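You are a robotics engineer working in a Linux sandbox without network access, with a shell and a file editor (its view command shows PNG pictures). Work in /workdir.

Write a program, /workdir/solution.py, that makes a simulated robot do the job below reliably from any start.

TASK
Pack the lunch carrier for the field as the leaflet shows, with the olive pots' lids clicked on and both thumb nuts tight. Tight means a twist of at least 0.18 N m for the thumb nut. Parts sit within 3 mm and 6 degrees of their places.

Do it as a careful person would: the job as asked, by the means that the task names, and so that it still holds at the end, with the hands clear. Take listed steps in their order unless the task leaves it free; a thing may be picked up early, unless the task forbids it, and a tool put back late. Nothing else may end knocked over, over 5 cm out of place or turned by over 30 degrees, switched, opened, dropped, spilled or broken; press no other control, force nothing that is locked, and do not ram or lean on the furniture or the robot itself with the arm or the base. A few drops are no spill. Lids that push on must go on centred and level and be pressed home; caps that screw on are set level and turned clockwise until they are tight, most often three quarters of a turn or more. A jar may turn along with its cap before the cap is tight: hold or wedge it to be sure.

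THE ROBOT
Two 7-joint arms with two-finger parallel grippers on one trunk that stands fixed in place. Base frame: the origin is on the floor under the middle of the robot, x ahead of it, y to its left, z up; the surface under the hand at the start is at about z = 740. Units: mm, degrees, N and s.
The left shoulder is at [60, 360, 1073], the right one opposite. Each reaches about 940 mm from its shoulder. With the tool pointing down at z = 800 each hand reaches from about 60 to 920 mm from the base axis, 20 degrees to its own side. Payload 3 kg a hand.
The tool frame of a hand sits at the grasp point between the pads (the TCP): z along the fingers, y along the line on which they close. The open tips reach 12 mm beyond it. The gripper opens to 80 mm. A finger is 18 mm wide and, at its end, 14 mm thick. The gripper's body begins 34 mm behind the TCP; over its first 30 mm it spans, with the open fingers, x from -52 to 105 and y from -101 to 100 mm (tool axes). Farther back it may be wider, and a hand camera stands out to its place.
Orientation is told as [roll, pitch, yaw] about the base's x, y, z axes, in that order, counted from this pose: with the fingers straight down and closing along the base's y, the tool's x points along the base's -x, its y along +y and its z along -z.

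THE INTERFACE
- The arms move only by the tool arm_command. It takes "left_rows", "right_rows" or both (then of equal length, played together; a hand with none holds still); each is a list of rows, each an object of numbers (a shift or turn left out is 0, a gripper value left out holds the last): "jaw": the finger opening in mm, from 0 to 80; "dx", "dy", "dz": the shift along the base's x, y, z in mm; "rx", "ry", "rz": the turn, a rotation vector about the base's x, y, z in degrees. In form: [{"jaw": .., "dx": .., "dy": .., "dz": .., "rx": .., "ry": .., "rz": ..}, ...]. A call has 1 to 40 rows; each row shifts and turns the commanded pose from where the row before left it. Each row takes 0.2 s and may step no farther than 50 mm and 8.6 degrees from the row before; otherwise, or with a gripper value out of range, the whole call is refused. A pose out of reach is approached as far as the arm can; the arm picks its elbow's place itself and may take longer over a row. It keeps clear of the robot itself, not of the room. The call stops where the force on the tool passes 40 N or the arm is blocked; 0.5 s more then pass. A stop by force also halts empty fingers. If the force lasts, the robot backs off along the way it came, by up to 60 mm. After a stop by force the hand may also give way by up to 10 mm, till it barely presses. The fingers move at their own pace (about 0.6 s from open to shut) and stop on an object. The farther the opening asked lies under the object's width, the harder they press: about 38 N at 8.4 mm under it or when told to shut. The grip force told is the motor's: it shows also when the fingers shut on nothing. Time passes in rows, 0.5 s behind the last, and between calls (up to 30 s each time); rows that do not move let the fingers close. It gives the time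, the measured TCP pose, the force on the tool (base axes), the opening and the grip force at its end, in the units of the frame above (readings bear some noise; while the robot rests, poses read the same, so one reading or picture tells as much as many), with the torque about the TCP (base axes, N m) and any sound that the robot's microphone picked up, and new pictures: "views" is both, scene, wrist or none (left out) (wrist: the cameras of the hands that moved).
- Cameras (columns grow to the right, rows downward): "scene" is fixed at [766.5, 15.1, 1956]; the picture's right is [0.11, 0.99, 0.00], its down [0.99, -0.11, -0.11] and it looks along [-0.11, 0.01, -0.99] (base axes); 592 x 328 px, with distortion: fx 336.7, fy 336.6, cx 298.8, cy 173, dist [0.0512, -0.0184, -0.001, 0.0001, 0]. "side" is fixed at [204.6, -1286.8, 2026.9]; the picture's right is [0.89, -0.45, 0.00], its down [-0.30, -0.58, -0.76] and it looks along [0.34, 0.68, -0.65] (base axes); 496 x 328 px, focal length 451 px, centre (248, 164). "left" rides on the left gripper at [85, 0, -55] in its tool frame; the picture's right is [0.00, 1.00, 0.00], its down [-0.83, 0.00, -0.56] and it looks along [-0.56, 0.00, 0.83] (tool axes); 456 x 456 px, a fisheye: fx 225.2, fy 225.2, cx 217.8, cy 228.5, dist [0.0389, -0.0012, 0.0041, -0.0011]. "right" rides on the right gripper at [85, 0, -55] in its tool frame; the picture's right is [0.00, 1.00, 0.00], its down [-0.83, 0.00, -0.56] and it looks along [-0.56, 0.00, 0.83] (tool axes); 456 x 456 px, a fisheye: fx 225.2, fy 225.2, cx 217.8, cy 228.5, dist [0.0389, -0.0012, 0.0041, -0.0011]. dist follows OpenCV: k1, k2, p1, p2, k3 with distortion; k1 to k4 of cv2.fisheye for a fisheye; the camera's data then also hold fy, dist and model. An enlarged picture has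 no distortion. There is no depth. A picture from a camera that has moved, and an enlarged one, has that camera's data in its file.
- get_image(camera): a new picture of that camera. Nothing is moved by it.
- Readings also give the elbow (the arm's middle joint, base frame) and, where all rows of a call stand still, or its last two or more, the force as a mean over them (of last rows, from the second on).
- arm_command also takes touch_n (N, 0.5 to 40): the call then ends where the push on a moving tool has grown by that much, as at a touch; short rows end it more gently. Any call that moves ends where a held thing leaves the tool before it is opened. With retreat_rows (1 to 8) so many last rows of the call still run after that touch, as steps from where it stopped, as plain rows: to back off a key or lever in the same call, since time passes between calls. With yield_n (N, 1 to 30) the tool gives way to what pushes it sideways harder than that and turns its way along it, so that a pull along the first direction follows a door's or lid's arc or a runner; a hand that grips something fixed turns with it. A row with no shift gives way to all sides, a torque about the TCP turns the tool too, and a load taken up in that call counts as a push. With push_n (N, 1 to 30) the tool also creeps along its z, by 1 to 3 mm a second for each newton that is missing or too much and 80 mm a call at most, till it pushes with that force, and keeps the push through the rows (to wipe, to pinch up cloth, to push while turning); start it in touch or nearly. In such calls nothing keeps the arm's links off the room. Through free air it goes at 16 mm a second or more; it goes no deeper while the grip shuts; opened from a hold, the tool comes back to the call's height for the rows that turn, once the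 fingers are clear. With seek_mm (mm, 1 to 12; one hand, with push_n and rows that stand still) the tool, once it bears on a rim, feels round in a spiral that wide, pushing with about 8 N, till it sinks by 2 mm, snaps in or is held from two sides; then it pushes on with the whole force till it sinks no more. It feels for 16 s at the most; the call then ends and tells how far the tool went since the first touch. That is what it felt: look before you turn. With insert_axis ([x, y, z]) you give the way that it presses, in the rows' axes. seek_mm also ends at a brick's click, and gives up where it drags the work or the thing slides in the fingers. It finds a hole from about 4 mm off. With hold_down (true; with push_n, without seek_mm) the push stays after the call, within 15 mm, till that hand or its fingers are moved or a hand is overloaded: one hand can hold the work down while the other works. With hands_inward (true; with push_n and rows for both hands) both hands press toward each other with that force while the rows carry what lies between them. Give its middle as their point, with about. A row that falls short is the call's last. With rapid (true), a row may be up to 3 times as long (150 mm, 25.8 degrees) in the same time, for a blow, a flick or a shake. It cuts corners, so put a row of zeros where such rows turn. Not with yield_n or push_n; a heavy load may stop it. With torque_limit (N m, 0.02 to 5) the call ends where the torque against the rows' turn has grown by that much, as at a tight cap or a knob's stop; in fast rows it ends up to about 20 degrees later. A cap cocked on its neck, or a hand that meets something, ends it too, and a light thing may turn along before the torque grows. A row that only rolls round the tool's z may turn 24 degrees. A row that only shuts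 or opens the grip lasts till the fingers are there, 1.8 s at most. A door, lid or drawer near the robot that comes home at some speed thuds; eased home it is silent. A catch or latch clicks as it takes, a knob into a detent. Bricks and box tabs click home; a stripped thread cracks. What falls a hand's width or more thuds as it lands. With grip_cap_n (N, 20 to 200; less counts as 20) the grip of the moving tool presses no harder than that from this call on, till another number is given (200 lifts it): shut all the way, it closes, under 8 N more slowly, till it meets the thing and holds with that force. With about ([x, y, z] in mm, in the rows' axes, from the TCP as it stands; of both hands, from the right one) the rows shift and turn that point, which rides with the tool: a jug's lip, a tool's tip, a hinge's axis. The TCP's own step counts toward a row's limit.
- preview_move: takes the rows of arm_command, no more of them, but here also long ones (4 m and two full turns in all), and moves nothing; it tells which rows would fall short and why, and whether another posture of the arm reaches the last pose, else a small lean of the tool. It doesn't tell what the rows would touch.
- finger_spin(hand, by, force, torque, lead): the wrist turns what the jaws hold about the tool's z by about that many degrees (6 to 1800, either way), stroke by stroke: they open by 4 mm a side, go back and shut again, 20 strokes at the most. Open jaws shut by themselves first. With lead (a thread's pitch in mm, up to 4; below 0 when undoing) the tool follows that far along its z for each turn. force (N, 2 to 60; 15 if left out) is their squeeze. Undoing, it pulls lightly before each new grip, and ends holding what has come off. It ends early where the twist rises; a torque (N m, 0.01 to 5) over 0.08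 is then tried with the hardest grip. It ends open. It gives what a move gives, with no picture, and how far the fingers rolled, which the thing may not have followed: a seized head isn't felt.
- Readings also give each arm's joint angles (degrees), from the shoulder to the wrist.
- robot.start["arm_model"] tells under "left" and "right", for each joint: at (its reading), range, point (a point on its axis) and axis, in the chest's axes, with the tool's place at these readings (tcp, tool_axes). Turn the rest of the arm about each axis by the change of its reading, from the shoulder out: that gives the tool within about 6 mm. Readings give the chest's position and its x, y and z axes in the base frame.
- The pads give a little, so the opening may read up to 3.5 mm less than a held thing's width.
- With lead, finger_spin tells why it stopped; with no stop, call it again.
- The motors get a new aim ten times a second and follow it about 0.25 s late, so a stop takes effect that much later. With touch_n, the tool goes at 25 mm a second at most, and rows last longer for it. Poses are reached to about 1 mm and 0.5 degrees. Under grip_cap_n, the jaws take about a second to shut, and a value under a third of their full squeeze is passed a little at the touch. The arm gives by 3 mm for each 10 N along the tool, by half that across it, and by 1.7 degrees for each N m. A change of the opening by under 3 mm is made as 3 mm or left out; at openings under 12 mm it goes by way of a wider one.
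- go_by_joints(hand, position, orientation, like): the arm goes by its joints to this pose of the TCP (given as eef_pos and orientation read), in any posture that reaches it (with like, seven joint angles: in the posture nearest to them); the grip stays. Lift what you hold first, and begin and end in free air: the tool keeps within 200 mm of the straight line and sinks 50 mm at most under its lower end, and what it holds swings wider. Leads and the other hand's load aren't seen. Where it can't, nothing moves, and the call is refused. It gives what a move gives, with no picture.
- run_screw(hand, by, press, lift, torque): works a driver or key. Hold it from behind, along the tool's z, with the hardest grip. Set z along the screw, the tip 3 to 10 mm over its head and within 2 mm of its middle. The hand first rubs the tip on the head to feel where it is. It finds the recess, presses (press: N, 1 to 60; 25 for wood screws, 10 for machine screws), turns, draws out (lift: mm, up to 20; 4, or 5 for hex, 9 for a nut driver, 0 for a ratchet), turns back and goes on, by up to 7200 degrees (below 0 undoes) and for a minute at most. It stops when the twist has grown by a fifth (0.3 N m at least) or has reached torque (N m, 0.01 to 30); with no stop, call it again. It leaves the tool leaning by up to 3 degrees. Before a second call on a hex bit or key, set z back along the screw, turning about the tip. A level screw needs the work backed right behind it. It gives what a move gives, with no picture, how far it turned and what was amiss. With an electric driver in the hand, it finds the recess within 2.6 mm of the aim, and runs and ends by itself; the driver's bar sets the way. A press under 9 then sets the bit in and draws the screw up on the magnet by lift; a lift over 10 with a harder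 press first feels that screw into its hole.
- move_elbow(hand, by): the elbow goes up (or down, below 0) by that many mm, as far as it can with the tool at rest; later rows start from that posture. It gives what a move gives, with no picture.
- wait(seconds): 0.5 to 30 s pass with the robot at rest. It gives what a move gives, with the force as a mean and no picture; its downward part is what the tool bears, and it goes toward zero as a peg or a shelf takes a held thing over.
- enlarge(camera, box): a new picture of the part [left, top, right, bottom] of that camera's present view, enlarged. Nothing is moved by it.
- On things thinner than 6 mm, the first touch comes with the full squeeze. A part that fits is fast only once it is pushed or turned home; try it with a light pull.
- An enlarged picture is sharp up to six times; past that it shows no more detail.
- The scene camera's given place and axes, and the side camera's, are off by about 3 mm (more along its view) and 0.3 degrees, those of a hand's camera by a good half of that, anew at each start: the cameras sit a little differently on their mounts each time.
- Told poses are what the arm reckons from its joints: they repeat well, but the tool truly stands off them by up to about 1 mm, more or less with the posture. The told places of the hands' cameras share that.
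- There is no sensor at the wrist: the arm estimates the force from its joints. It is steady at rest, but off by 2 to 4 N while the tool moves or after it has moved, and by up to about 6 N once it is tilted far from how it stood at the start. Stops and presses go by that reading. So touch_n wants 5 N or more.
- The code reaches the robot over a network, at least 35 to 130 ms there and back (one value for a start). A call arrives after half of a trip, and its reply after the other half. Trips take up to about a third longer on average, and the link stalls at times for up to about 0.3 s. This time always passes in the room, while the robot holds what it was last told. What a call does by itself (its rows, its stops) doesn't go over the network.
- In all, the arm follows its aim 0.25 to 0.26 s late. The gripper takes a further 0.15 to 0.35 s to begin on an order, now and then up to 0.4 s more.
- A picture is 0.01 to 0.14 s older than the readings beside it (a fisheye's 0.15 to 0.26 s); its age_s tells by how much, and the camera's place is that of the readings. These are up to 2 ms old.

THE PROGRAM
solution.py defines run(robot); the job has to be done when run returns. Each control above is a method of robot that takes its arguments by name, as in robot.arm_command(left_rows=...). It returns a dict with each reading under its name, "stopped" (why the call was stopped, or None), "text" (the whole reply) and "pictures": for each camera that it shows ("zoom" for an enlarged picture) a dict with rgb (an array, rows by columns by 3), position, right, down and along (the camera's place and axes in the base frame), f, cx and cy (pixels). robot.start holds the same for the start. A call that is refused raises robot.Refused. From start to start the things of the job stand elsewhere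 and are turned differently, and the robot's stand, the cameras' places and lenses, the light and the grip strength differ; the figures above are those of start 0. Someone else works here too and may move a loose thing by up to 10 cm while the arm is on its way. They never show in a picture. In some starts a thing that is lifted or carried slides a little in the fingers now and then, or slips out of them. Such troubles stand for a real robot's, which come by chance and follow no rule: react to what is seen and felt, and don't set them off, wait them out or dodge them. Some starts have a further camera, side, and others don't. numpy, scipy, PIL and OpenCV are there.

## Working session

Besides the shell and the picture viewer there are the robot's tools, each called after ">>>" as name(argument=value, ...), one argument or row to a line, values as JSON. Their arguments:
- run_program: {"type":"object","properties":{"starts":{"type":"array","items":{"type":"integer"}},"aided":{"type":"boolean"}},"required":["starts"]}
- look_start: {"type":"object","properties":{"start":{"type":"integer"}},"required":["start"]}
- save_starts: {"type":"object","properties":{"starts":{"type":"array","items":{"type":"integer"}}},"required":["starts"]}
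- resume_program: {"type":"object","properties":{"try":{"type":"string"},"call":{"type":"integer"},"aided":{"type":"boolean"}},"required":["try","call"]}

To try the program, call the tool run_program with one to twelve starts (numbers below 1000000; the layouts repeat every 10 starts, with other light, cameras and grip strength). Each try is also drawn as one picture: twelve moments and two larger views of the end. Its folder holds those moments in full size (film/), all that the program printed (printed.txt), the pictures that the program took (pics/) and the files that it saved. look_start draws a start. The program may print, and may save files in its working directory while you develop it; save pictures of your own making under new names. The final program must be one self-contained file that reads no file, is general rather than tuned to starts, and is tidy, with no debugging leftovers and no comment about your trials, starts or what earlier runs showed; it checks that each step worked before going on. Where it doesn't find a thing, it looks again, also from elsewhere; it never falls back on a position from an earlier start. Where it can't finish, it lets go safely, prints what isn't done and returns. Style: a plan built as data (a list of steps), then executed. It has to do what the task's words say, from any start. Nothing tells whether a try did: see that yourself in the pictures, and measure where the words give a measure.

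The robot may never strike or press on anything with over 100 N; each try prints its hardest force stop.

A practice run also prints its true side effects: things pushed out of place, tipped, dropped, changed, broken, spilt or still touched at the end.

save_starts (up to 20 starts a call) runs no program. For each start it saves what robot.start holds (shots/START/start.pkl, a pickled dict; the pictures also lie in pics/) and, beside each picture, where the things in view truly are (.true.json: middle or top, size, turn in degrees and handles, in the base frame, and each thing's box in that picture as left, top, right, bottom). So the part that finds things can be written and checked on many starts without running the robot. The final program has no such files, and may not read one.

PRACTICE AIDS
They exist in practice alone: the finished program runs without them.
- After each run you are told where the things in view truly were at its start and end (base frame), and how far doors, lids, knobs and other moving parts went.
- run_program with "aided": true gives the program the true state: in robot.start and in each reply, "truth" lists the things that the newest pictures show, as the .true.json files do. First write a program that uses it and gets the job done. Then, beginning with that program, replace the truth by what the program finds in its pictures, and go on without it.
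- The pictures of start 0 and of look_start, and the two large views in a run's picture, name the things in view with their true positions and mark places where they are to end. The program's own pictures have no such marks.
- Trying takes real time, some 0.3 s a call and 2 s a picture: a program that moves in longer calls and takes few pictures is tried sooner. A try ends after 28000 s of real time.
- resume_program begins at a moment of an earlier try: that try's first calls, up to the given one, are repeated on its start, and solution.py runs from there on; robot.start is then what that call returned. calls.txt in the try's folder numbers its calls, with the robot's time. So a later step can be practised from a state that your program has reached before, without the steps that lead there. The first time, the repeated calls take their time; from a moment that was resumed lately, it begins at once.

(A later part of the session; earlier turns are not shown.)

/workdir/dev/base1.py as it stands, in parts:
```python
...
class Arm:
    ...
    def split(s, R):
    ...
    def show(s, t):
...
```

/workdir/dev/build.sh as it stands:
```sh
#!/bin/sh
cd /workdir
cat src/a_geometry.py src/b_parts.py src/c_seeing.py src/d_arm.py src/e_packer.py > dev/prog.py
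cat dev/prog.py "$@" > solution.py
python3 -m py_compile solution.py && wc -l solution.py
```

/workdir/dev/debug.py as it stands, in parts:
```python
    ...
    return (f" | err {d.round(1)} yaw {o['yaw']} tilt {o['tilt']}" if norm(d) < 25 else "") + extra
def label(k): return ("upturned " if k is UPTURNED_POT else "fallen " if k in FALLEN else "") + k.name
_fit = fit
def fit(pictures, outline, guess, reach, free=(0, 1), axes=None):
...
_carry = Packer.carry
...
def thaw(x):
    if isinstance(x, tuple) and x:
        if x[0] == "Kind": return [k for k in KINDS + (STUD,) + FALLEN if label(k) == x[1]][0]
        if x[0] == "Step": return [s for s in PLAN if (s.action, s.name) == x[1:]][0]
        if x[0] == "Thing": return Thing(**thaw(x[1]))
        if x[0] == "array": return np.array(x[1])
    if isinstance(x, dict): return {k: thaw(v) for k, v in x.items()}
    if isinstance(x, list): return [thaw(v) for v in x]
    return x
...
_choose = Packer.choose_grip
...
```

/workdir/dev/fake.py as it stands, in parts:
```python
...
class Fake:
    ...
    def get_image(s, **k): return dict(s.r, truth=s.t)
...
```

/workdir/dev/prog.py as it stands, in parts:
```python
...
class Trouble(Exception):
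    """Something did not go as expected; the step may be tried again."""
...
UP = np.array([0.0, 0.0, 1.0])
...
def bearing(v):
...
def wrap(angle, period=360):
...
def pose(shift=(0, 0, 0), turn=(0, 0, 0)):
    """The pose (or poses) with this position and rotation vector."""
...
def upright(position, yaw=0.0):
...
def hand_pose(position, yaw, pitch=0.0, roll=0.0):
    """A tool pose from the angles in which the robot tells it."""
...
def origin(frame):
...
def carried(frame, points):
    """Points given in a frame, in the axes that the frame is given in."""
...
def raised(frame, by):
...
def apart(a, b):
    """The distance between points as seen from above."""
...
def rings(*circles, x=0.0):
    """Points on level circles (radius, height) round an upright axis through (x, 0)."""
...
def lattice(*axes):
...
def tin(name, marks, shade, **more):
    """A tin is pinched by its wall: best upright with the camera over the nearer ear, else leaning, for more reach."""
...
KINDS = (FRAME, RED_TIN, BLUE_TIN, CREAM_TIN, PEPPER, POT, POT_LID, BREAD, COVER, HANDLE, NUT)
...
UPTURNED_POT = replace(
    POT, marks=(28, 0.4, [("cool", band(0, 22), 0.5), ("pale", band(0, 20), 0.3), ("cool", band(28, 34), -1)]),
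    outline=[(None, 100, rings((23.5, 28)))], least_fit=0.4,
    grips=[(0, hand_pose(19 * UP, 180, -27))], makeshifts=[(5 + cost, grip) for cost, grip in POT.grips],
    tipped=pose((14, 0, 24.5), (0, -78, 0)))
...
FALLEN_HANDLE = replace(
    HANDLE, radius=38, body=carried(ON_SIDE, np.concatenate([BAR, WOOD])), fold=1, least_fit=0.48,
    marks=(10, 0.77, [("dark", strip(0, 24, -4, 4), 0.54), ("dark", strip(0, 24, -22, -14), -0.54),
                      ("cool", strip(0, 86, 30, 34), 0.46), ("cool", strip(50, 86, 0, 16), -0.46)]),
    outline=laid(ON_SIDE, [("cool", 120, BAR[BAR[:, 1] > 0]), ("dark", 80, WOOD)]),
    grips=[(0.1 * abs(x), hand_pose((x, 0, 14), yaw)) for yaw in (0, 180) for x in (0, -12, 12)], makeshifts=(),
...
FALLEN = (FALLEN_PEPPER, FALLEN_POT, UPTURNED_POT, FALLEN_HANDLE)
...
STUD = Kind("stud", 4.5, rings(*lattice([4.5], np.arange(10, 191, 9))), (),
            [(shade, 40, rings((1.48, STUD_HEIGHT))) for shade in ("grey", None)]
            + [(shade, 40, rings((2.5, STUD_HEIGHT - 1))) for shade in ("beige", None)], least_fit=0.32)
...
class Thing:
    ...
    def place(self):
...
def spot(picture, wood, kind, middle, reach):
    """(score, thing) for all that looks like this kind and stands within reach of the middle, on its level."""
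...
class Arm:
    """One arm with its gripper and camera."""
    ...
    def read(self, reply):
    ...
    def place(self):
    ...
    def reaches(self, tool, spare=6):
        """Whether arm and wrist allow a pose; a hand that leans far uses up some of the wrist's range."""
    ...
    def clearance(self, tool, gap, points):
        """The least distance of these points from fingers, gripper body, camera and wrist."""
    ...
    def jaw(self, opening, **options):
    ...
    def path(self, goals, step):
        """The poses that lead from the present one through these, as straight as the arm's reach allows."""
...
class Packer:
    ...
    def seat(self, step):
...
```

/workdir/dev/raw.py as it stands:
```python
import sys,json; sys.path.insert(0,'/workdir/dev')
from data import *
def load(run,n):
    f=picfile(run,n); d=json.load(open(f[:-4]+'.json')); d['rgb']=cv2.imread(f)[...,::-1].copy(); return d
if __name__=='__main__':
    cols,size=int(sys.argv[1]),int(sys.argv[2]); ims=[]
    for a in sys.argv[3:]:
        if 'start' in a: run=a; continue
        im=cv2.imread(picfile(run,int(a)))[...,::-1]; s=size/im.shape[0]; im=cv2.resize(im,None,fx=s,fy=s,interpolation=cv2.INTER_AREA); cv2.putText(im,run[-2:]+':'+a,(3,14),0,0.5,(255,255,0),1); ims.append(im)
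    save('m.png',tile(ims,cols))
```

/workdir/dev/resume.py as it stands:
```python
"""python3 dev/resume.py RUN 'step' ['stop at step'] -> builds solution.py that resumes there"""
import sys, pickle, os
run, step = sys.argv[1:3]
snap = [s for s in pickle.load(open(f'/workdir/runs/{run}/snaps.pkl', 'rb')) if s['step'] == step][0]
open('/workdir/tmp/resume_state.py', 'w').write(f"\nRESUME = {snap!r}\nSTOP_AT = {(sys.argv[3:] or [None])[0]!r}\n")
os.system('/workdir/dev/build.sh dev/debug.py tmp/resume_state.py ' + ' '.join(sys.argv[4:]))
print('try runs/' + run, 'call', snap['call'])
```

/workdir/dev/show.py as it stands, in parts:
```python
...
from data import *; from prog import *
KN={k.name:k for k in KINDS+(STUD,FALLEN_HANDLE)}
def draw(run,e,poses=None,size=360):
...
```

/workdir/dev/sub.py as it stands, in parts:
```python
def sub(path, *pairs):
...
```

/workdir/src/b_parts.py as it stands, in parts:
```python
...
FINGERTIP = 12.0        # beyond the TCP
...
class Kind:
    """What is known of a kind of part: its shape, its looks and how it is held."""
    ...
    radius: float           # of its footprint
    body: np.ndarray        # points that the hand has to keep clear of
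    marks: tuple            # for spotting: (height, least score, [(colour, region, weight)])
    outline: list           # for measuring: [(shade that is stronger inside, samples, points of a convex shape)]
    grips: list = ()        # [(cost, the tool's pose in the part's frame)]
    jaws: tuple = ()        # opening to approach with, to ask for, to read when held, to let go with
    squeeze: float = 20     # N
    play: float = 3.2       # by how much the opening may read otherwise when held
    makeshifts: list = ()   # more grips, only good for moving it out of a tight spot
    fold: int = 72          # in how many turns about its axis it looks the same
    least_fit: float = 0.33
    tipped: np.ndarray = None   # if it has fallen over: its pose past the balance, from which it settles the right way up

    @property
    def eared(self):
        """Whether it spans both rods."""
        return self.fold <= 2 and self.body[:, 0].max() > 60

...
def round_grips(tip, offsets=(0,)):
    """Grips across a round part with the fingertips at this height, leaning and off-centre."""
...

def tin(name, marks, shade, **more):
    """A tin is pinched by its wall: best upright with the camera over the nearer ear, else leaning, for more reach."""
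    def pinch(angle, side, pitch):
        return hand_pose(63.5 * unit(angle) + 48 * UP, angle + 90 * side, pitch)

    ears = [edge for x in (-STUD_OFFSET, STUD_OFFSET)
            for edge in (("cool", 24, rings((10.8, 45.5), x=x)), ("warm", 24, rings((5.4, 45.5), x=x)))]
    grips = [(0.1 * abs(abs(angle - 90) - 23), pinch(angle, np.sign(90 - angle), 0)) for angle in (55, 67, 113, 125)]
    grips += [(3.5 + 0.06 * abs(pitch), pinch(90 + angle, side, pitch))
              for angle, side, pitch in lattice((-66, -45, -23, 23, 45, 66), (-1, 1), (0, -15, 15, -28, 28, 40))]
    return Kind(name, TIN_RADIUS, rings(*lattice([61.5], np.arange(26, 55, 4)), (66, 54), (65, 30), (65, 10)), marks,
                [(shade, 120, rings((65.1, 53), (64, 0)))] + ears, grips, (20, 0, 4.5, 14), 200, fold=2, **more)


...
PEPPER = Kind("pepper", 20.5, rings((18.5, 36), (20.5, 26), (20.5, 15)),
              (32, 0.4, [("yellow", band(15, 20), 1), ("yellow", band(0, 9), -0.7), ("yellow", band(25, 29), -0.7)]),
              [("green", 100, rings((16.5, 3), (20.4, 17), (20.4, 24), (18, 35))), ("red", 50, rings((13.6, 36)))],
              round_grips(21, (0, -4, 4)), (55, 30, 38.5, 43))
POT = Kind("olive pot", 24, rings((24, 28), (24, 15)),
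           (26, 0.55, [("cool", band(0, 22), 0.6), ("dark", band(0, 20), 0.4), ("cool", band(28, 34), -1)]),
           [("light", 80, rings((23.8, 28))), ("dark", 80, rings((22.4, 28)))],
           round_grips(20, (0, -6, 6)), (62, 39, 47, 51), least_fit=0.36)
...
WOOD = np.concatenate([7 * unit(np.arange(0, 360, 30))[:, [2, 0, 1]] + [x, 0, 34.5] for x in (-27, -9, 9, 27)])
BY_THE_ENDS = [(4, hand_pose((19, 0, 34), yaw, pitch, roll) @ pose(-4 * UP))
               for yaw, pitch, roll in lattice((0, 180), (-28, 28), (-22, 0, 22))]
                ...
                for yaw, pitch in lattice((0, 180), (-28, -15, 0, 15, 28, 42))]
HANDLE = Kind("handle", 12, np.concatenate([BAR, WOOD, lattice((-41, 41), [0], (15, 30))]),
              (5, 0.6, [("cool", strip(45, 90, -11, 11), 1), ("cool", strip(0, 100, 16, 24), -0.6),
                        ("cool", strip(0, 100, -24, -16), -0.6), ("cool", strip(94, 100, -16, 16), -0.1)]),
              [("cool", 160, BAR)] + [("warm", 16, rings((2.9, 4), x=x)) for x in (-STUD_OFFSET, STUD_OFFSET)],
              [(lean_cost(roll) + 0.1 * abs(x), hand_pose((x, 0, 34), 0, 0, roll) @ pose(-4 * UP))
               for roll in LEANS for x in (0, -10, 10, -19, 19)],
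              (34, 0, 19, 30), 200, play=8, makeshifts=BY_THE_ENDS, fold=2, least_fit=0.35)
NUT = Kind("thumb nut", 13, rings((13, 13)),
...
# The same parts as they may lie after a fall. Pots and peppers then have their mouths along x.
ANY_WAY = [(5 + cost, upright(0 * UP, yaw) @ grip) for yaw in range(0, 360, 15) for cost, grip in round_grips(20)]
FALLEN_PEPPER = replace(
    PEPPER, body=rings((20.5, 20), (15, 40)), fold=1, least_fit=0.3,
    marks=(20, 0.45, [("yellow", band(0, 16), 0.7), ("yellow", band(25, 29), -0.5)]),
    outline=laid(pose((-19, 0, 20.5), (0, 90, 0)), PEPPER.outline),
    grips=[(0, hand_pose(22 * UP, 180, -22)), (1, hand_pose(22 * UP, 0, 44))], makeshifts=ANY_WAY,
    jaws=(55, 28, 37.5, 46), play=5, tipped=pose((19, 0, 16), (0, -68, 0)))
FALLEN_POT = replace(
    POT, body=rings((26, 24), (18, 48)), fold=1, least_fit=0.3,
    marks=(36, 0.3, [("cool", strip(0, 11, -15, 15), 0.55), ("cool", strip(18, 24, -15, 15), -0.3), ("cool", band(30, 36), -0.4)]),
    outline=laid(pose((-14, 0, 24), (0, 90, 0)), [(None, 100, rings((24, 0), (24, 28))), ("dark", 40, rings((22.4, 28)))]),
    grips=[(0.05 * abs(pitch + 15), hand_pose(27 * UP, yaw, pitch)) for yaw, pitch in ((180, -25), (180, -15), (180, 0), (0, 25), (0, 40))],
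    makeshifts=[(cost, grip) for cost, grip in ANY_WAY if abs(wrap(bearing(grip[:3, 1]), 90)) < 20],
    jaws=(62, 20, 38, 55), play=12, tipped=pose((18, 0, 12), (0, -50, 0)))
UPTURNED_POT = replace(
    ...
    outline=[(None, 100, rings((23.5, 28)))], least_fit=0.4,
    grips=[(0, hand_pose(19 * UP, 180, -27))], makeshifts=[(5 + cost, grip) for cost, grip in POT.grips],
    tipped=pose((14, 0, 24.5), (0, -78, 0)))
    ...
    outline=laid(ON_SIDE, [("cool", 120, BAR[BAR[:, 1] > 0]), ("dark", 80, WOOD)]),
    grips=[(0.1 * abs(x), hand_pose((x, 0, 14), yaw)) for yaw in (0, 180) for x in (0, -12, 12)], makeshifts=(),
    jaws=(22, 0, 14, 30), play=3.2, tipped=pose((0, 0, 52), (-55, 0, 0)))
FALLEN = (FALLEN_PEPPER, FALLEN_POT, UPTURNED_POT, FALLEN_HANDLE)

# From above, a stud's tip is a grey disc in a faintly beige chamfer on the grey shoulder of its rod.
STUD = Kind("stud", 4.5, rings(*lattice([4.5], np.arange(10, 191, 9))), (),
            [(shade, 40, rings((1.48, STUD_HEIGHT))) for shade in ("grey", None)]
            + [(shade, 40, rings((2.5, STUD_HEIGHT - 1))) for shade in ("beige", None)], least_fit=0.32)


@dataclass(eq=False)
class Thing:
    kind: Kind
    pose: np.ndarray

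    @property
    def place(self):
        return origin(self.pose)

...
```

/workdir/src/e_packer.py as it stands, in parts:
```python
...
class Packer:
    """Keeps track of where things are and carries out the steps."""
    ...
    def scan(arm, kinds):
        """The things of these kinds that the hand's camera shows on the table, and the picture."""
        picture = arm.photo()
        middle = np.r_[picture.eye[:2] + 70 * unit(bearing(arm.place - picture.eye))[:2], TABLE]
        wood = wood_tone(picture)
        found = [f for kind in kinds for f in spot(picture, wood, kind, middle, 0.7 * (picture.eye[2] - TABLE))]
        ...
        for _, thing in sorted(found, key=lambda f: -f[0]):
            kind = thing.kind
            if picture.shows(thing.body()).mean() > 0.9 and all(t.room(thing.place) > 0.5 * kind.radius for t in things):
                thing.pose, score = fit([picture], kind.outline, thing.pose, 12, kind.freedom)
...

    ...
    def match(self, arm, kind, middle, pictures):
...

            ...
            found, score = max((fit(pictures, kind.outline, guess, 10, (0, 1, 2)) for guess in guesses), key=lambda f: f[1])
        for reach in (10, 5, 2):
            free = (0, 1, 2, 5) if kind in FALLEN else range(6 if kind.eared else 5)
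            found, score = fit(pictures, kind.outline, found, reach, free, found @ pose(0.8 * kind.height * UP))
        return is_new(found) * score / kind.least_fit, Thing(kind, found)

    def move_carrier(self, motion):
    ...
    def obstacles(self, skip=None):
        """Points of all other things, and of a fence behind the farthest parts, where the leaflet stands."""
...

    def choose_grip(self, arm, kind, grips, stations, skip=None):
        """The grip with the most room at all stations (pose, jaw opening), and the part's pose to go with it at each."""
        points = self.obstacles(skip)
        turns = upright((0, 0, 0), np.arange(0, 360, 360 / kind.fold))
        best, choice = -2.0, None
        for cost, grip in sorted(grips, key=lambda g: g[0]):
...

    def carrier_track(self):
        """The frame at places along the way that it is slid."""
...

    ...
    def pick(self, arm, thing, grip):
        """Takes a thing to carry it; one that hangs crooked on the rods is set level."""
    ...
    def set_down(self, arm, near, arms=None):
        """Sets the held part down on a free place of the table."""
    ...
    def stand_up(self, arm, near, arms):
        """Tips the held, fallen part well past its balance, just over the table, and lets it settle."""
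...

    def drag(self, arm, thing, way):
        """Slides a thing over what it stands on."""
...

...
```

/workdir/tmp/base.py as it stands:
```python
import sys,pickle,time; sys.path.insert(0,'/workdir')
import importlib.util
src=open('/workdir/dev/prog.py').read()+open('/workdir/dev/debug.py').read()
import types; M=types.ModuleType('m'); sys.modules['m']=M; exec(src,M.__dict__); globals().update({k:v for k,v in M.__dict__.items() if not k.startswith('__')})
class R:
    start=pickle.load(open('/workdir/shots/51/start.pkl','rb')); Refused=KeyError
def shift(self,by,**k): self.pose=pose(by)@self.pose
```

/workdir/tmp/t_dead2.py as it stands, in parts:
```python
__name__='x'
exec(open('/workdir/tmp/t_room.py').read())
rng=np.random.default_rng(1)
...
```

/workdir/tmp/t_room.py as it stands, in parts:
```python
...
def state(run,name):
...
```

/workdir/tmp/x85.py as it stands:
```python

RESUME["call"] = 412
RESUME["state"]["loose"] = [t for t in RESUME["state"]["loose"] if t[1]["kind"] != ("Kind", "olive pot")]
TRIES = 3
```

```bash
cd /workdir; cat dev/data.py | head -40; python3 - <<'E'
import re
s=open('/workdir/dev/show.py').read()
s=s.replace("KN={k.name:k for k in KINDS+(STUD,FALLEN_HANDLE)}","""def label(k): return ("upturned " if k is UPTURNED_POT else "fallen " if k in FALLEN else "") + k.name
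KN={label(k):k for k in KINDS+(STUD,)+FALLEN}""")
open('/workdir/dev/show.py','w').write(s)
E
python3 dev/raw.py 3 400 044_start85 19 20 21 25 26 27
```

```text
import pickle, numpy as np, cv2
def log(run): return pickle.load(open(f'/workdir/runs/{run}/log.pkl','rb'))
def save(path,im): cv2.imwrite('/workdir/tmp/'+path,np.ascontiguousarray(im[...,::-1]))
def tile(ims,cols,scale=1):
    ims=[cv2.resize(np.ascontiguousarray(a),None,fx=scale,fy=scale,interpolation=cv2.INTER_AREA) if scale!=1 else a for a in ims]
    h=max(a.shape[0] for a in ims); w=max(a.shape[1] for a in ims)
    M=np.zeros(((len(ims)+cols-1)//cols*h,cols*w,3),np.uint8)
    for i,a in enumerate(ims): M[i//cols*h:i//cols*h+a.shape[0], i%cols*w:i%cols*w+a.shape[1]]=a if a.ndim==3 else a[...,None]
    return M

import glob, os
def picfile(run, npic):
    fs=[f for f in sorted(glob.glob(f'/workdir/runs/{run}/pics/*.png'), key=lambda f:int(os.path.basename(f).split('_')[0])) if not os.path.basename(f).startswith('000_')]
    return fs[npic-1]
def picdata(run, e):
    return dict(e['data'], rgb=cv2.imread(picfile(run,e['npic']))[...,::-1].copy())
```

View /workdir/tmp/m.png

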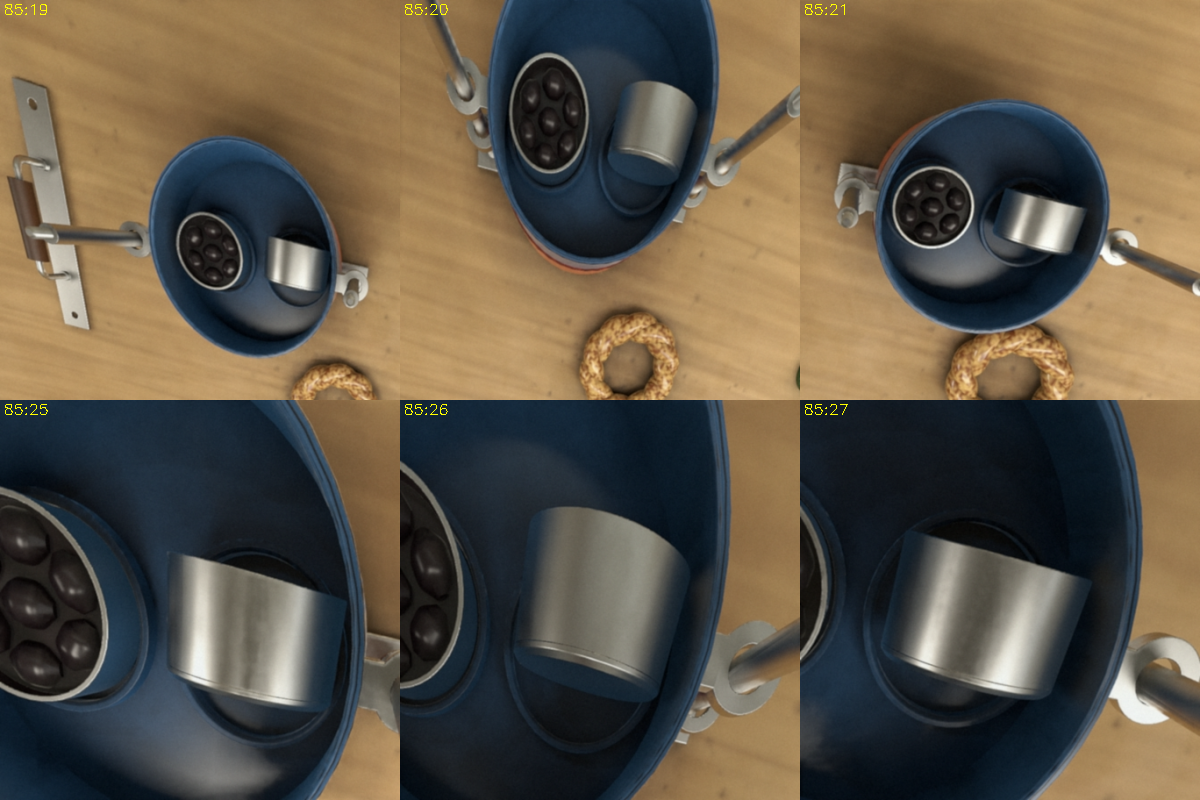

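```bash
cd /workdir; cat dev/losses.py | head -30; for r in runs/03[0-9]_* runs/043_*; do grep -h "has left the fingers" $r/dbg.txt $r/printed.txt 2>/dev/null | sort -u | sed 's/.*the \(.*\) has left.*/\1/'; done | sort | uniq -c; ls -d runs/03[0-9]_* runs/043_* | wc -l
```

```text
import re,sys,glob
for f in sorted(x for a in sys.argv[1:] for x in glob.glob(f'/workdir/runs/{a}*/texts.txt')):
    B=re.split(r'\n(?=#\d+ )',open(f).read()); g=lambda k,b:(re.search(k+r': (.*)',b) or [0,''])[1]; held=None
    for b in B:
        h='left' if 'left' in b.split('\n')[0] else 'right'; gap=g(h+'_finger_gap',b)
        if not gap: continue
        if 'grip_cap_n' in b.split('\n')[0]: held=(h,float(gap),float(g('clock',b)),g(h+'_eef_pos',b))
        elif not re.search(r'None\)',b.split('\n')[0]): held=None
        elif held and held[0]==h and (abs(float(gap)-held[1])>3 or 'left the tool' in b):
            print(f.split('/')[3],b.split()[0],held[1],held[3],'after',round(float(g('clock',b))-held[2],1),'at',g(h+'_eef_pos',b),gap,g('stopped',b)[:18],g('heard',b)); held=None
      4 blue tin
      2 carrier lid
      2 cream tin
      3 handle
      6 olive pot
      8 pepper
      3 pot lid
      4 red tin
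      9 thumb nut
87
```

```bash
cd /workdir; cp -r src tmp/src_044; cat dev/sub.py; cd dev; python3 - <<'E'
from sub import sub
sub('b_parts.py',
 ('''    makeshifts: list = ()   # more grips, only good for moving it out of a tight spot\n''',''),
 (('BY_THE_ENDS = [(4','HANDLE = Kind("handle"'),''),
 ('(34, 0, 19, 30), 200, play=8, makeshifts=BY_THE_ENDS, fold=2','(34, 0, 14, 30), 200, fold=2'),
 ('''ANY_WAY = [(5 + cost, upright(0 * UP, yaw) @ grip) for yaw in range(0, 360, 15) for cost, grip in round_grips(20)]\n''',''),
 (' makeshifts=ANY_WAY,',''),
 ('''    makeshifts=[(cost, grip) for cost, grip in ANY_WAY if abs(wrap(bearing(grip[:3, 1]), 90)) < 20],
    jaws=(62, 20, 38, 55), play=12, tipped''','''    jaws=(62, 39, 47, 55), tipped'''),
 (' makeshifts=[(5 + cost, grip) for cost, grip in POT.grips],',''),
 (' makeshifts=(),',''),
 ('jaws=(22, 0, 14, 30), play=3.2,','jaws=(22, 0, 14, 30),'),
 ('''UPTURNED_POT, FALLEN_HANDLE)
''','''UPTURNED_POT, FALLEN_HANDLE)

# Other ways to hold parts, which are only good for getting them out of a tight spot.
MAKESHIFTS = {
    HANDLE: replace(HANDLE, jaws=(34, 0, 19, 30), play=8, grips=[
        *HANDLE.grips,
        *((4, hand_pose((19, 0, 34), yaw, pitch, roll) @ pose(-4 * UP))
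          for yaw, pitch, roll in lattice((0, 180), (-28, 28), (-22, 0, 22))),
        *((5, hand_pose((78, 0, 1), yaw, pitch) @ pose((9 * np.sign(pitch), 0, -FINGERTIP)))
          for yaw, pitch in lattice((0, 180), (-28, -15, 0, 15, 28, 42)))]),
    FALLEN_PEPPER: replace(FALLEN_PEPPER, tipped=None, fold=72, grips=PEPPER.grips),
    FALLEN_POT: replace(FALLEN_POT, tipped=None, fold=2, jaws=(40, 19, 27.5, 34),
                        grips=[(cost, upright(0 * UP, 90) @ grip) for cost, grip in round_grips(30, (0, -6, 6))]),
    UPTURNED_POT: replace(UPTURNED_POT, tipped=None, grips=POT.grips),
}
'''))
sub('e_packer.py',
 (('''        kind = thing.kind
        grip, thing.pose = self.choose_grip(arm, kind, [*kind.grips''','    def drag('),'''        for kind, least in ((thing.kind, 1), (MAKESHIFTS.get(thing.kind, thing.kind), -2)):
            pass

'''))
E
grep -n "def move_aside" -A8 ../src/e_packer.py; grep -n "HANDLE = Kind" -B3 -A8 ../src/b_parts.py | head -30
```

```text
def sub(path, *pairs):
    path='/workdir/src/'+path if '/' not in path else path
    s=open(path).read()
    for a,b in pairs:
        if isinstance(a,tuple):
            i=s.index(a[0]); j=s.index(a[1],i) if a[1] else len(s); s=s[:i]+b+s[j:]
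        else:
            assert s.count(a)==1, (s.count(a), a)
            s=s.replace(a,b)
    open(path,'w').write(s)
451:    def move_aside(self, arm, thing, near, arms):
452-        """Takes a thing to a free place of the table, and stands it up there if it has fallen and the grip allows."""
453-        for kind, least in ((thing.kind, 1), (MAKESHIFTS.get(thing.kind, thing.kind), -2)):
454-            pass
455-
456-    def drag(self, arm, thing, way):
457-        """Slides a thing over what it stands on."""
458-        grip, facing = self.choose_grip(arm, thing.kind, thing.kind.grips, [(thing.pose, thing.opening)], thing)
459-        self.take(arm, Thing(thing.kind, facing), grip)
111-             round_grips(12), (40, 16, 25.5, 31), least_fit=0.45)
112-BAR = lattice(np.arange(-91, 92, 7), (-12, 12), (0, 4))
113-WOOD = np.concatenate([7 * unit(np.arange(0, 360, 30))[:, [2, 0, 1]] + [x, 0, 34.5] for x in (-27, -9, 9, 27)])
114:HANDLE = Kind("handle", 12, np.concatenate([BAR, WOOD, lattice((-41, 41), [0], (15, 30))]),
115-              (5, 0.6, [("cool", strip(45, 90, -11, 11), 1), ("cool", strip(0, 100, 16, 24), -0.6),
116-                        ("cool", strip(0, 100, -24, -16), -0.6), ("cool", strip(94, 100, -16, 16), -0.1)]),
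117-              [("cool", 160, BAR)] + [("warm", 16, rings((2.9, 4), x=x)) for x in (-STUD_OFFSET, STUD_OFFSET)],
118-              [(lean_cost(roll) + 0.1 * abs(x), hand_pose((x, 0, 34), 0, 0, roll) @ pose(-4 * UP))
119-               for roll in LEANS for x in (0, -10, 10, -19, 19)],
120-              (34, 0, 14, 30), 200, fold=2, least_fit=0.35)
121-NUT = Kind("thumb nut", 13, rings((13, 13)),
122-           (11, 0.5, [("yellow", band(4, 12), 1), ("yellow", band(17, 23), -1.5), ("dark", band(4, 12), -0.3)]),
```

```bash
cd /workdir/dev; python3 - <<'E'
from sub import sub
sub('e_packer.py',
 (('''        for kind, least in ((thing.kind, 1)''','    def drag('),'''        try:
            grip, thing.pose = self.grip_in_place(arm, thing, least=1)
        except Trouble:
            thing.kind = MAKESHIFTS.get(thing.kind, thing.kind)
            grip, thing.pose = self.grip_in_place(arm, thing)
        self.pick(arm, thing, grip)
        if thing.kind.tipped is None:
            self.set_down(arm, near, arms)
        else:
            self.stand_up(arm, near, arms)

'''),
 ('''self.choose_grip(arm, thing.kind, thing.kind.grips, [(thing.pose, thing.opening)], thing)''','self.grip_in_place(arm, thing)'),
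 ('def choose_grip(self, arm, kind, grips, stations, skip=None):','def choose_grip(self, arm, kind, grips, stations, skip=None, least=-2):'),
 ('best, choice = -2.0, None','best, choice = least, None'),
 ('''    def carrier_track(self):''','''    def grip_in_place(self, arm, thing, **options):
        return self.choose_grip(arm, thing.kind, thing.kind.grips, [(thing.pose, thing.opening)], thing, **options)

    def carrier_track(self):'''),
 ('''        for reach in (10, 5, 2):
            free = (0, 1, 2, 5) if kind in FALLEN else range(6 if kind.eared else 5)
            found, score = fit(pictures, kind.outline, found, reach, free, found @ pose(0.8 * kind.height * UP))
''','''        free = (0, 1, 2, 5) if kind in FALLEN else range(6 if kind.eared else 5)
        for reach in (2, 2) if kind in FALLEN else (10, 5, 2):
            found, score = fit(pictures, kind.outline, found, reach, free, found @ pose(0.8 * kind.height * UP))
'''))
sub('/workdir/dev/debug.py',
 ('def label(k): return (','def label(k): return "makeshift " + label([a for a in MAKESHIFTS if MAKESHIFTS[a] is k][0]) if k in MAKESHIFTS.values() else ('),
 ('return [k for k in KINDS + (STUD,) + FALLEN if label(k) == x[1]][0]','return [k for k in KINDS + (STUD,) + FALLEN + tuple(MAKESHIFTS.values()) if label(k) == x[1]][0]'),
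 ('stations, skip=None):\n    c = _choose(self, arm, kind, grips, stations, skip)','stations, skip=None, **k):\n    c = _choose(self, arm, kind, grips, stations, skip, **k)'))
E
cat > /workdir/dev/tumble.py <<'E'

# ======================= injected tumbles
_insert = Packer.insert
INJ = {}
NAMES = {"pepper": "stuffed pepper", "olive pot": "olive pot", "handle": "carrier handle", "thumb nut": "thumb nut", "pot lid": "olive pot lid"}
class Caught(Exception): pass
def insert(self, arm, seat):
    if not INJ:
        INJ["rng"] = np.random.default_rng(int(self.robot.start["pictures"]["left"]["rgb"].sum(dtype=np.int64)) + SALT)
    rng, kind = INJ["rng"], arm.held
    if STATE["step"] not in INJ and rng.random() < CHANCE.get(kind.name, 0):
        INJ[STATE["step"]] = 1
        got = []
        go = Arm.go
        def catch(a, *goals, **k): got.extend(goals); raise Caught
        Arm.go = catch
        try: _carry(self, arm, seat)
        except Caught: pass
        finally: Arm.go = go
        n = len(got) if rng.random() < 0.4 else rng.integers(2, len(got) + 1)
        end = raised(got[n - 1], 12)
        arm.go(*got[:n], end)
        for sign in rng.permutation([-1, 1]):
            tool = end @ pose(turn=(0, sign * rng.uniform(*TILT), 0))
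            if arm.reaches(tool) and arm.clearance(tool, 70, self.obstacles()) > 3:
                arm.go(tool); break
        arm.held = arm.grip = None; arm.jaw(kind.jaws[0]); self.robot.wait(seconds=3)
        t = self.robot.get_image(camera="scene").get("truth") or []
        print("  INJECT", kind.name, n, len(got), arm.place.round(), [(o["centre"], o["tilt"]) for o in t if o["name"] == NAMES[kind.name] and (o["tilt"] > 5 or apart(o["centre"], arm.place) < 40)])
        raise Trouble(f"INJ")
    INJ[STATE["step"]] = 1
    return _insert(self, arm, seat)
Packer.insert = insert
TRIES = 4
E
cat > /workdir/tmp/tum_cfg.py <<'E'

SALT = 0
CHANCE = {'pepper': 0.4, 'olive pot': 1}
TILT = (30, 50)
STOP_AT = "put left pot's lid"
E
cd /workdir; python3 dev/resume.py 043_start85 'put right pot' "put left pot's lid" tmp/x85.py
```

```text
1535 solution.py
try runs/043_start85 call 396
```

>>> resume_program(
  try="runs/043_start85",
  call=412,
  aided=true,
)

```text
start 85: the program ran to its end; ended at 1267 s after 196 calls; force stops 0; side effects: none; picture: runs/045_start85/film.png
truly, at the start (base frame, mm): carrier frame middle [810.0, 20.0, 835.0], turned -90.0 degrees; red lunch tin middle [846.0, 258.0, 767.0], turned -85.0 degrees; stuffed pepper middle [630.0, 368.0, 759.0], turned -96.0 degrees; stuffed pepper middle [600.0, 299.0, 759.0], turned -102.0 degrees; stuffed pepper middle [692.0, 299.0, 759.0], turned -72.0 degrees; stuffed pepper middle [630.0, 137.0, 759.0], turned -48.0 degrees; blue lunch tin middle [848.0, -185.0, 767.0], turned -88.0 degrees; olive pot middle [631.0, -198.0, 754.0], turned -91.0 degrees; olive pot middle [732.0, -204.0, 754.0], turned -107.0 degrees; cream lunch tin middle [789.0, 454.0, 767.0], turned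 10.0 degrees; sesame bread ring middle [660.0, -50.0, 752.0], turned -105.0 degrees; carrier lid middle [802.0, -393.0, 751.0], turned -89.0 degrees; carrier handle middle [700.0, 131.0, 761.0], turned -81.0 degrees; olive pot lid middle [599.0, -290.0, 745.0], turned -99.0 degrees; olive pot lid middle [688.0, -298.0, 745.0], turned -89.0 degrees; thumb nut middle [635.0, -412.0, 746.0], turned -109.0 degrees
truly, at the end (base frame, mm): carrier frame middle [763.0, 3.0, 835.0], turned -86.0 degrees; red lunch tin middle [762.0, 2.0, 772.0], turned -86.0 degrees; blue lunch tin middle [763.0, 2.0, 822.0], turned -86.0 degrees; olive pot middle [771.0, -31.0, 826.0], turned -88.0 degrees; olive pot middle [762.0, 33.0, 816.0], turned -87.0 degrees; cream lunch tin middle [789.0, 454.0, 767.0], turned 10.0 degrees; sesame bread ring middle [633.0, -86.0, 752.0], turned -104.0 degrees; carrier lid middle [802.0, -393.0, 751.0], turned -89.0 degrees; carrier handle middle [740.0, 202.0, 761.0], turned 0.0 degrees; olive pot lid middle [599.0, -290.0, 745.0], turned -99.0 degrees; olive pot lid middle [688.0, -298.0, 745.0], turned -89.0 degrees; thumb nut middle [635.0, -412.0, 746.0], turned -109.0 degrees; thumb nut middle [620.0, -353.0, 746.0], turned -85.0 degrees
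ive pot
put right pot: there is no room to handle the olive pot
gave up on: put right pot
Not done: put right pot; put left pot's lid; press left pot's lid; put right pot's lid; press right pot's lid;
calls 608 real 597 clock 1267.2
```

```bash
cd /workdir; cat tmp/t_room.py | head -30
```

```text
exec(open('/workdir/tmp/base.py').read())
Packer.choose_grip=M._choose
def state(run,name):
    snap=[s for s in pickle.load(open(f'/workdir/runs/{run}/snaps.pkl','rb')) if s['step']==name][0]; step=PLAN[snap['index']]
    p=Packer(R); vars(p).update(thaw(snap['state']))
    for s,a in p.arms.items(): vars(a).update(thaw(snap['arms'][s]))
    return p,p.arms[step.hand],step
if __name__=='__main__':
  for run,name in (('034_start52','put right pot'),('034_start52',"put right pot's lid"),('034_start51',"put left pot's lid"),('034_start65',"put right pot")):
    p,arm,step=state(run,name); kind=step.kind; print(run,name)
    for (c,g),(pitch,off) in zip(kind.grips,itertools.product(LEANS,(0,-6,6))):
        if pitch not in (0,-5,-10,-15,-22,10): continue
        gap=max(kind.jaws[2:])
        try: _,seat=p.choose_grip(arm,kind,[(0,g)],[(p.seat(step),gap)])
        except Trouble: continue
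        r={n:round(float(arm.clearance(seat@g,gap,t.body())),1) for n,t in p.packed.items()}
        if min(r.values())-c>-1.3: print('  ',pitch,off,round(c,1),arm.angles(seat@g).round()[0],{n:v for n,v in r.items() if v<8},round(arm.slack(arm.overhead(seat@g,g))))
```

```bash
cd /workdir; cat tmp/base.py; dev/build.sh dev/debug.py >/dev/null; cat > tmp/t_lying.py <<'E'
exec(open('/workdir/tmp/t_room.py').read().split("if __name__")[0])
rng=np.random.default_rng(0)
def turned(grips,yaws): return [(c+0.03*abs(wrap(y,90)),upright(0*UP,y)@g) for y in yaws for c,g in grips]
def rg(tip,offs): return [(c/3,g) for c,g in round_grips(tip,offs)]
SETS={'proper':FALLEN_POT,
 'end':MAKESHIFTS[FALLEN_POT],
 'end44':replace(FALLEN_POT,fold=2,jaws=(44,19,27.5,42),grips=turned(rg(34,(0,-8,8)),(90,75,105,65,115))),
 'across':replace(FALLEN_POT,fold=2,jaws=(62,39,47,55),grips=turned(rg(19,(0,-8,8)),(0,-15,15))),
 'across52':replace(FALLEN_POT,fold=2,jaws=(62,39,47,52),grips=turned(rg(19,(0,-8,8,-14,14)),(0,))),
}
cyl=carried(pose((-14,0,24),(0,90,0)),rings((24,0),(24,28)))
for run,name in (('043_start85','put right pot'),('043_start90','put left pot')):
  p,arm,step=state(run,name); tin=p.packed['blue tin']; n=0
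  while n<14:
    T=tin.pose@upright(np.r_[rng.uniform(-45,45,2),7],rng.uniform(0,360))
    if n==0 and '85' in run: T=upright((771,-31,801),2)
    pts=carried(T,cyl)
    if apart(pts,tin.place).max()>62.5 or ('left pot' in p.packed and apart(pts,p.packed['left pot'].place).min()<24): continue
    if apart(origin(T),origin(p.seat(step)))>30: continue
    n+=1; out=[]
    for k,kind in SETS.items():
        t=Thing(kind,T)
        try:
            g,P=M._choose(p,arm,kind,kind.grips,[(T,t.opening)],t,least=-6); out.append(f"{k} {arm.clearance(P@g,t.opening,p.obstacles()):5.1f}")
        except Trouble: out.append(f"{k}   -- ")
    print((origin(T)-tin.place)[:2].round(),round(bearing(T[:3,0])),*out,sep=' | ')
E
time python3 tmp/t_lying.py
```

```text
import sys,pickle,time; sys.path.insert(0,'/workdir')
import importlib.util
src=open('/workdir/dev/prog.py').read()+open('/workdir/dev/debug.py').read()
import types; M=types.ModuleType('m'); sys.modules['m']=M; exec(src,M.__dict__); globals().update({k:v for k,v in M.__dict__.items() if not k.startswith('__')})
class R:
    start=pickle.load(open('/workdir/shots/51/start.pkl','rb')); Refused=KeyError
def shift(self,by,**k): self.pose=pose(by)@self.pose
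[  9. -34.] | 2 | proper   --  | end   --  | end44   5.5 | across  -3.9 | across52  -5.0
[-10. -11.] | -87 | proper   --  | end   0.3 | end44   2.8 | across   4.2 | across52  -5.6
[  4. -20.] | 26 | proper   --  | end   6.5 | end44   6.5 | across   --  | across52   -- 
[-14.  -9.] | 55 | proper   --  | end   2.0 | end44   6.0 | across   3.8 | across52   3.6
[  0. -29.] | -2 | proper   --  | end   --  | end44   6.1 | across   --  | across52   -- 
[  3. -23.] | -111 | proper   --  | end  -4.6 | end44   6.0 | across  -1.7 | across52   0.8
[  7. -27.] | 18 | proper   --  | end   2.8 | end44   9.6 | across   --  | across52   -- 
[ -6. -30.] | -147 | proper   --  | end   3.9 | end44   4.9 | across   --  | across52   -- 
[-19. -15.] | 167 | proper   --  | end   7.3 | end44   7.2 | across   --  | across52   -- 
[  3. -34.] | 38 | proper   --  | end   2.8 | end44   4.6 | across   --  | across52   -- 
[ 20. -14.] | -26 | proper   --  | end  -1.9 | end44   0.9 | across   5.1 | across52  -2.1
[ -0. -34.] | -117 | proper   --  | end  -1.6 | end44  -0.4 | across  -1.9 | across52  -5.0
[-15. -17.] | 170 | proper   --  | end  10.0 | end44   6.6 | across   --  | across52   -- 
[  1. -28.] | -90 | proper   --  | end  -3.0 | end44  -2.1 | across   2.9 | across52   -- 
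[-7. 12.] | 105 | proper   1.2 | end   --  | end44  11.0 | across   5.9 | across52   6.2
[-9. 35.] | -90 | proper   --  | end   --  | end44  -4.9 | across   3.3 | across52  -4.4
[8. 7.] | -46 | proper   --  | end  15.3 | end44  15.5 | across   0.6 | across52   2.1
[ 8. 31.] | 161 | proper   --  | end   8.4 | end44   9.4 | across   --  | across52   -- 
[22. 24.] | 142 | proper   --  | end   7.2 | end44  10.3 | across   --  | across52   -- 
[ 8. 29.] | -105 | proper   0.0 | end   --  | end44  -2.3 | across   2.6 | across52   2.7
[ 7. 30.] | 103 | proper   --  | end  -1.2 | end44   1.8 | across  -3.4 | across52  -1.6
[17. 24.] | 161 | proper   --  | end   0.2 | end44   8.0 | across   --  | across52   -- 
[ 7. 12.] | 113 | proper   --  | end   --  | end44   6.7 | across   1.9 | across52   -- 
[12. 27.] | -166 | proper   --  | end   5.0 | end44   2.4 | across   --  | across52   -- 
[-19.   9.] | 10 | proper   --  | end  -2.1 | end44   7.4 | across  -4.3 | across52   -- 
[ 7. 13.] | 100 | proper   --  | end   --  | end44   5.8 | across   2.0 | across52   3.5
[12. 13.] | 154 | proper   --  | end  12.6 | end44  12.6 | across  -5.0 | across52  -4.6
[ 6. 11.] | -95 | proper   --  | end   --  | end44  -4.6 | across   7.5 | across52   -- 
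real	0m4.704s
user	0m4.811s
sys	0m0.060s
```

```bash
cd /workdir/dev; python3 - <<'E'
from sub import sub
sub('b_parts.py',
 (('MAKESHIFTS = {','# From above, a stud'),'''MAKESHIFTS = {
    HANDLE: [replace(HANDLE, grips=[(1, hand_pose((19, 0, 34), yaw, pitch, roll) @ pose(-4 * UP))
                                    for yaw, pitch, roll in lattice((0, 180), (-28, 28), (-22, 0, 22))]),
             replace(HANDLE, grips=[(1, hand_pose((78, 0, 1), yaw, pitch) @ pose((9 * np.sign(pitch), 0, -FINGERTIP)))
                                    for yaw, pitch in lattice((0, 180), (-28, -15, 0, 15, 28, 42))], jaws=(34, 0, 24, 30))],
    FALLEN_PEPPER: [replace(FALLEN_PEPPER, tipped=None, fold=72, grips=cramped_grips(20, 0), jaws=PEPPER.jaws)],
    FALLEN_POT: [replace(FALLEN_POT, tipped=None, fold=2, grips=cramped_grips(34, 90, 75, 105, 65, 115), jaws=(44, 19, 27.5, 42)),
                 replace(FALLEN_POT, tipped=None, fold=2, grips=cramped_grips(19, 0, -12, 12))],
    UPTURNED_POT: [replace(UPTURNED_POT, tipped=None, grips=cramped_grips(20, 0))],
}

'''),
 ('''def tin(name''','''def cramped_grips(tip, *yaws):
    """The same at several yaws, the first being square to the part, for places where room counts for more than ease."""
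    return [(cost / 3 + 0.03 * abs(yaw - yaws[0]), upright(0 * UP, yaw) @ grip)
            for yaw in yaws for cost, grip in round_grips(tip, (0, -4, 4, -8, 8))]


def tin(name'''))
sub('e_packer.py',
 (('''        try:
            grip, thing.pose = self.grip_in_place''','''        self.pick(arm, thing, grip)
        if thing.kind.tipped'''),'''        thing.kind, grip, thing.pose = self.any_grip(arm, thing)
'''),
 (('    def grip_in_place','    def carrier_track'),'''    def any_grip(self, arm, thing):
        """A way to hold a thing where it is, a makeshift if need be: its kind as held, the grip and its pose to go with it."""
        for least, kind in itertools.product((1, -2), [thing.kind, *MAKESHIFTS.get(thing.kind, ())]):
            with suppress(Trouble):
                return kind, *self.choose_grip(arm, kind, kind.grips, [(thing.pose, Thing(kind, thing.pose).opening)], thing, least)
        raise Trouble(f"there is no room to take the {thing.kind.name}")

'''),
 ('''        grip, facing = self.grip_in_place(arm, thing)
''','''        _, grip, facing = self.any_grip(arm, thing)
'''))
E
cd /workdir; python3 dev/resume.py 043_start85 'put right pot' "put left pot's lid" tmp/x85.py
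```

```text
1539 solution.py
try runs/043_start85 call 396
```

>>> resume_program(
  try="runs/043_start85",
  call=412,
  aided=true,
)

```text
start 85: the program ran to its end; ended at 929 s after 67 calls; force stops 0; side effects: none; picture: runs/046_start85/film.png
truly, at the start (base frame, mm): carrier frame middle [810.0, 20.0, 835.0], turned -90.0 degrees; red lunch tin middle [846.0, 258.0, 767.0], turned -85.0 degrees; stuffed pepper middle [630.0, 368.0, 759.0], turned -96.0 degrees; stuffed pepper middle [600.0, 299.0, 759.0], turned -102.0 degrees; stuffed pepper middle [692.0, 299.0, 759.0], turned -72.0 degrees; stuffed pepper middle [630.0, 137.0, 759.0], turned -48.0 degrees; blue lunch tin middle [848.0, -185.0, 767.0], turned -88.0 degrees; olive pot middle [631.0, -198.0, 754.0], turned -91.0 degrees; olive pot middle [732.0, -204.0, 754.0], turned -107.0 degrees; cream lunch tin middle [789.0, 454.0, 767.0], turned 10.0 degrees; sesame bread ring middle [660.0, -50.0, 752.0], turned -105.0 degrees; carrier lid middle [802.0, -393.0, 751.0], turned -89.0 degrees; carrier handle middle [700.0, 131.0, 761.0], turned -81.0 degrees; olive pot lid middle [599.0, -290.0, 745.0], turned -99.0 degrees; olive pot lid middle [688.0, -298.0, 745.0], turned -89.0 degrees; thumb nut middle [635.0, -412.0, 746.0], turned -109.0 degrees
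truly, at the end (base frame, mm): carrier frame middle [763.0, 3.0, 835.0], turned -86.0 degrees; red lunch tin middle [762.0, 2.0, 772.0], turned -86.0 degrees; blue lunch tin middle [763.0, 2.0, 822.0], turned -86.0 degrees; olive pot middle [771.0, -31.0, 826.0], turned -88.0 degrees; olive pot middle [762.0, 33.0, 816.0], turned -87.0 degrees; cream lunch tin middle [789.0, 454.0, 767.0], turned 10.0 degrees; sesame bread ring middle [633.0, -86.0, 752.0], turned -104.0 degrees; carrier lid middle [802.0, -393.0, 751.0], turned -89.0 degrees; carrier handle middle [740.0, 202.0, 761.0], turned 0.0 degrees; olive pot lid middle [599.0, -290.0, 745.0], turned -99.0 degrees; olive pot lid middle [688.0, -298.0, 745.0], turned -89.0 degrees; thumb nut middle [635.0, -412.0, 746.0], turned -109.0 degrees; thumb nut middle [620.0, -353.0, 746.0], turned -85.0 degrees
Traceback (most recent call last):
TypeError: choose_grip() takes from 5 to 6 positional arguments but 7 were given
calls 479 real 192 clock None
```

```bash
cd /workdir; sed -i 's/stations, skip=None, \*\*k):/stations, skip=None, least=-2):/; s/stations, skip, \*\*k)/stations, skip, least)/' dev/debug.py; python3 - <<'E'
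import sys; sys.path.insert(0,'/workdir/dev')
from sub import sub
sub('/workdir/dev/debug.py',
 ('[a for a in MAKESHIFTS if MAKESHIFTS[a] is k][0]) if k in MAKESHIFTS.values()','[a for a in MAKESHIFTS if k in MAKESHIFTS[a]][0]) + str(k.jaws[2]) if k in sum(MAKESHIFTS.values(), [])'),
 ('tuple(MAKESHIFTS.values())','tuple(sum(MAKESHIFTS.values(), []))'))
E
python3 dev/resume.py 043_start85 'put right pot' "put left pot's lid" tmp/x85.py
```

```text
1539 solution.py
try runs/043_start85 call 396
```

>>> resume_program(
  try="runs/043_start85",
  call=412,
  aided=true,
)

```text
start 85: the program ran to its end; ended at 1615 s after 386 calls; force stops 0; side effects: none; picture: runs/047_start85/film.png
truly, at the start (base frame, mm): carrier frame middle [810.0, 20.0, 835.0], turned -90.0 degrees; red lunch tin middle [846.0, 258.0, 767.0], turned -85.0 degrees; stuffed pepper middle [630.0, 368.0, 759.0], turned -96.0 degrees; stuffed pepper middle [600.0, 299.0, 759.0], turned -102.0 degrees; stuffed pepper middle [692.0, 299.0, 759.0], turned -72.0 degrees; stuffed pepper middle [630.0, 137.0, 759.0], turned -48.0 degrees; blue lunch tin middle [848.0, -185.0, 767.0], turned -88.0 degrees; olive pot middle [631.0, -198.0, 754.0], turned -91.0 degrees; olive pot middle [732.0, -204.0, 754.0], turned -107.0 degrees; cream lunch tin middle [789.0, 454.0, 767.0], turned 10.0 degrees; sesame bread ring middle [660.0, -50.0, 752.0], turned -105.0 degrees; carrier lid middle [802.0, -393.0, 751.0], turned -89.0 degrees; carrier handle middle [700.0, 131.0, 761.0], turned -81.0 degrees; olive pot lid middle [599.0, -290.0, 745.0], turned -99.0 degrees; olive pot lid middle [688.0, -298.0, 745.0], turned -89.0 degrees; thumb nut middle [635.0, -412.0, 746.0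], turned -109.0 degrees
truly, at the end (base frame, mm): carrier frame middle [763.0, 3.0, 835.0], turned -86.0 degrees; red lunch tin middle [762.0, 2.0, 772.0], turned -86.0 degrees; blue lunch tin middle [763.0, 2.0, 822.0], turned -86.0 degrees; olive pot middle [741.0, -259.0, 754.0], turned 95.0 degrees; olive pot middle [762.0, 33.0, 816.0], turned -87.0 degrees; cream lunch tin middle [789.0, 454.0, 767.0], turned 10.0 degrees; sesame bread ring middle [633.0, -86.0, 752.0], turned -104.0 degrees; carrier lid middle [802.0, -393.0, 751.0], turned -89.0 degrees; carrier handle middle [740.0, 202.0, 761.0], turned 0.0 degrees; olive pot lid middle [599.0, -290.0, 745.0], turned -99.0 degrees; olive pot lid middle [688.0, -298.0, 745.0], turned -89.0 degrees; thumb nut middle [635.0, -412.0, 746.0], turned -109.0 degrees; thumb nut middle [620.0, -353.0, 746.0], turned -85.0 degrees
 pot is to be found
put right pot: the olive pot has been moved
gave up on: put right pot
Not done: put right pot; put left pot's lid; press left pot's lid; put right pot's lid; press right pot's lid;
calls 798 real 844 clock 1615.1
```

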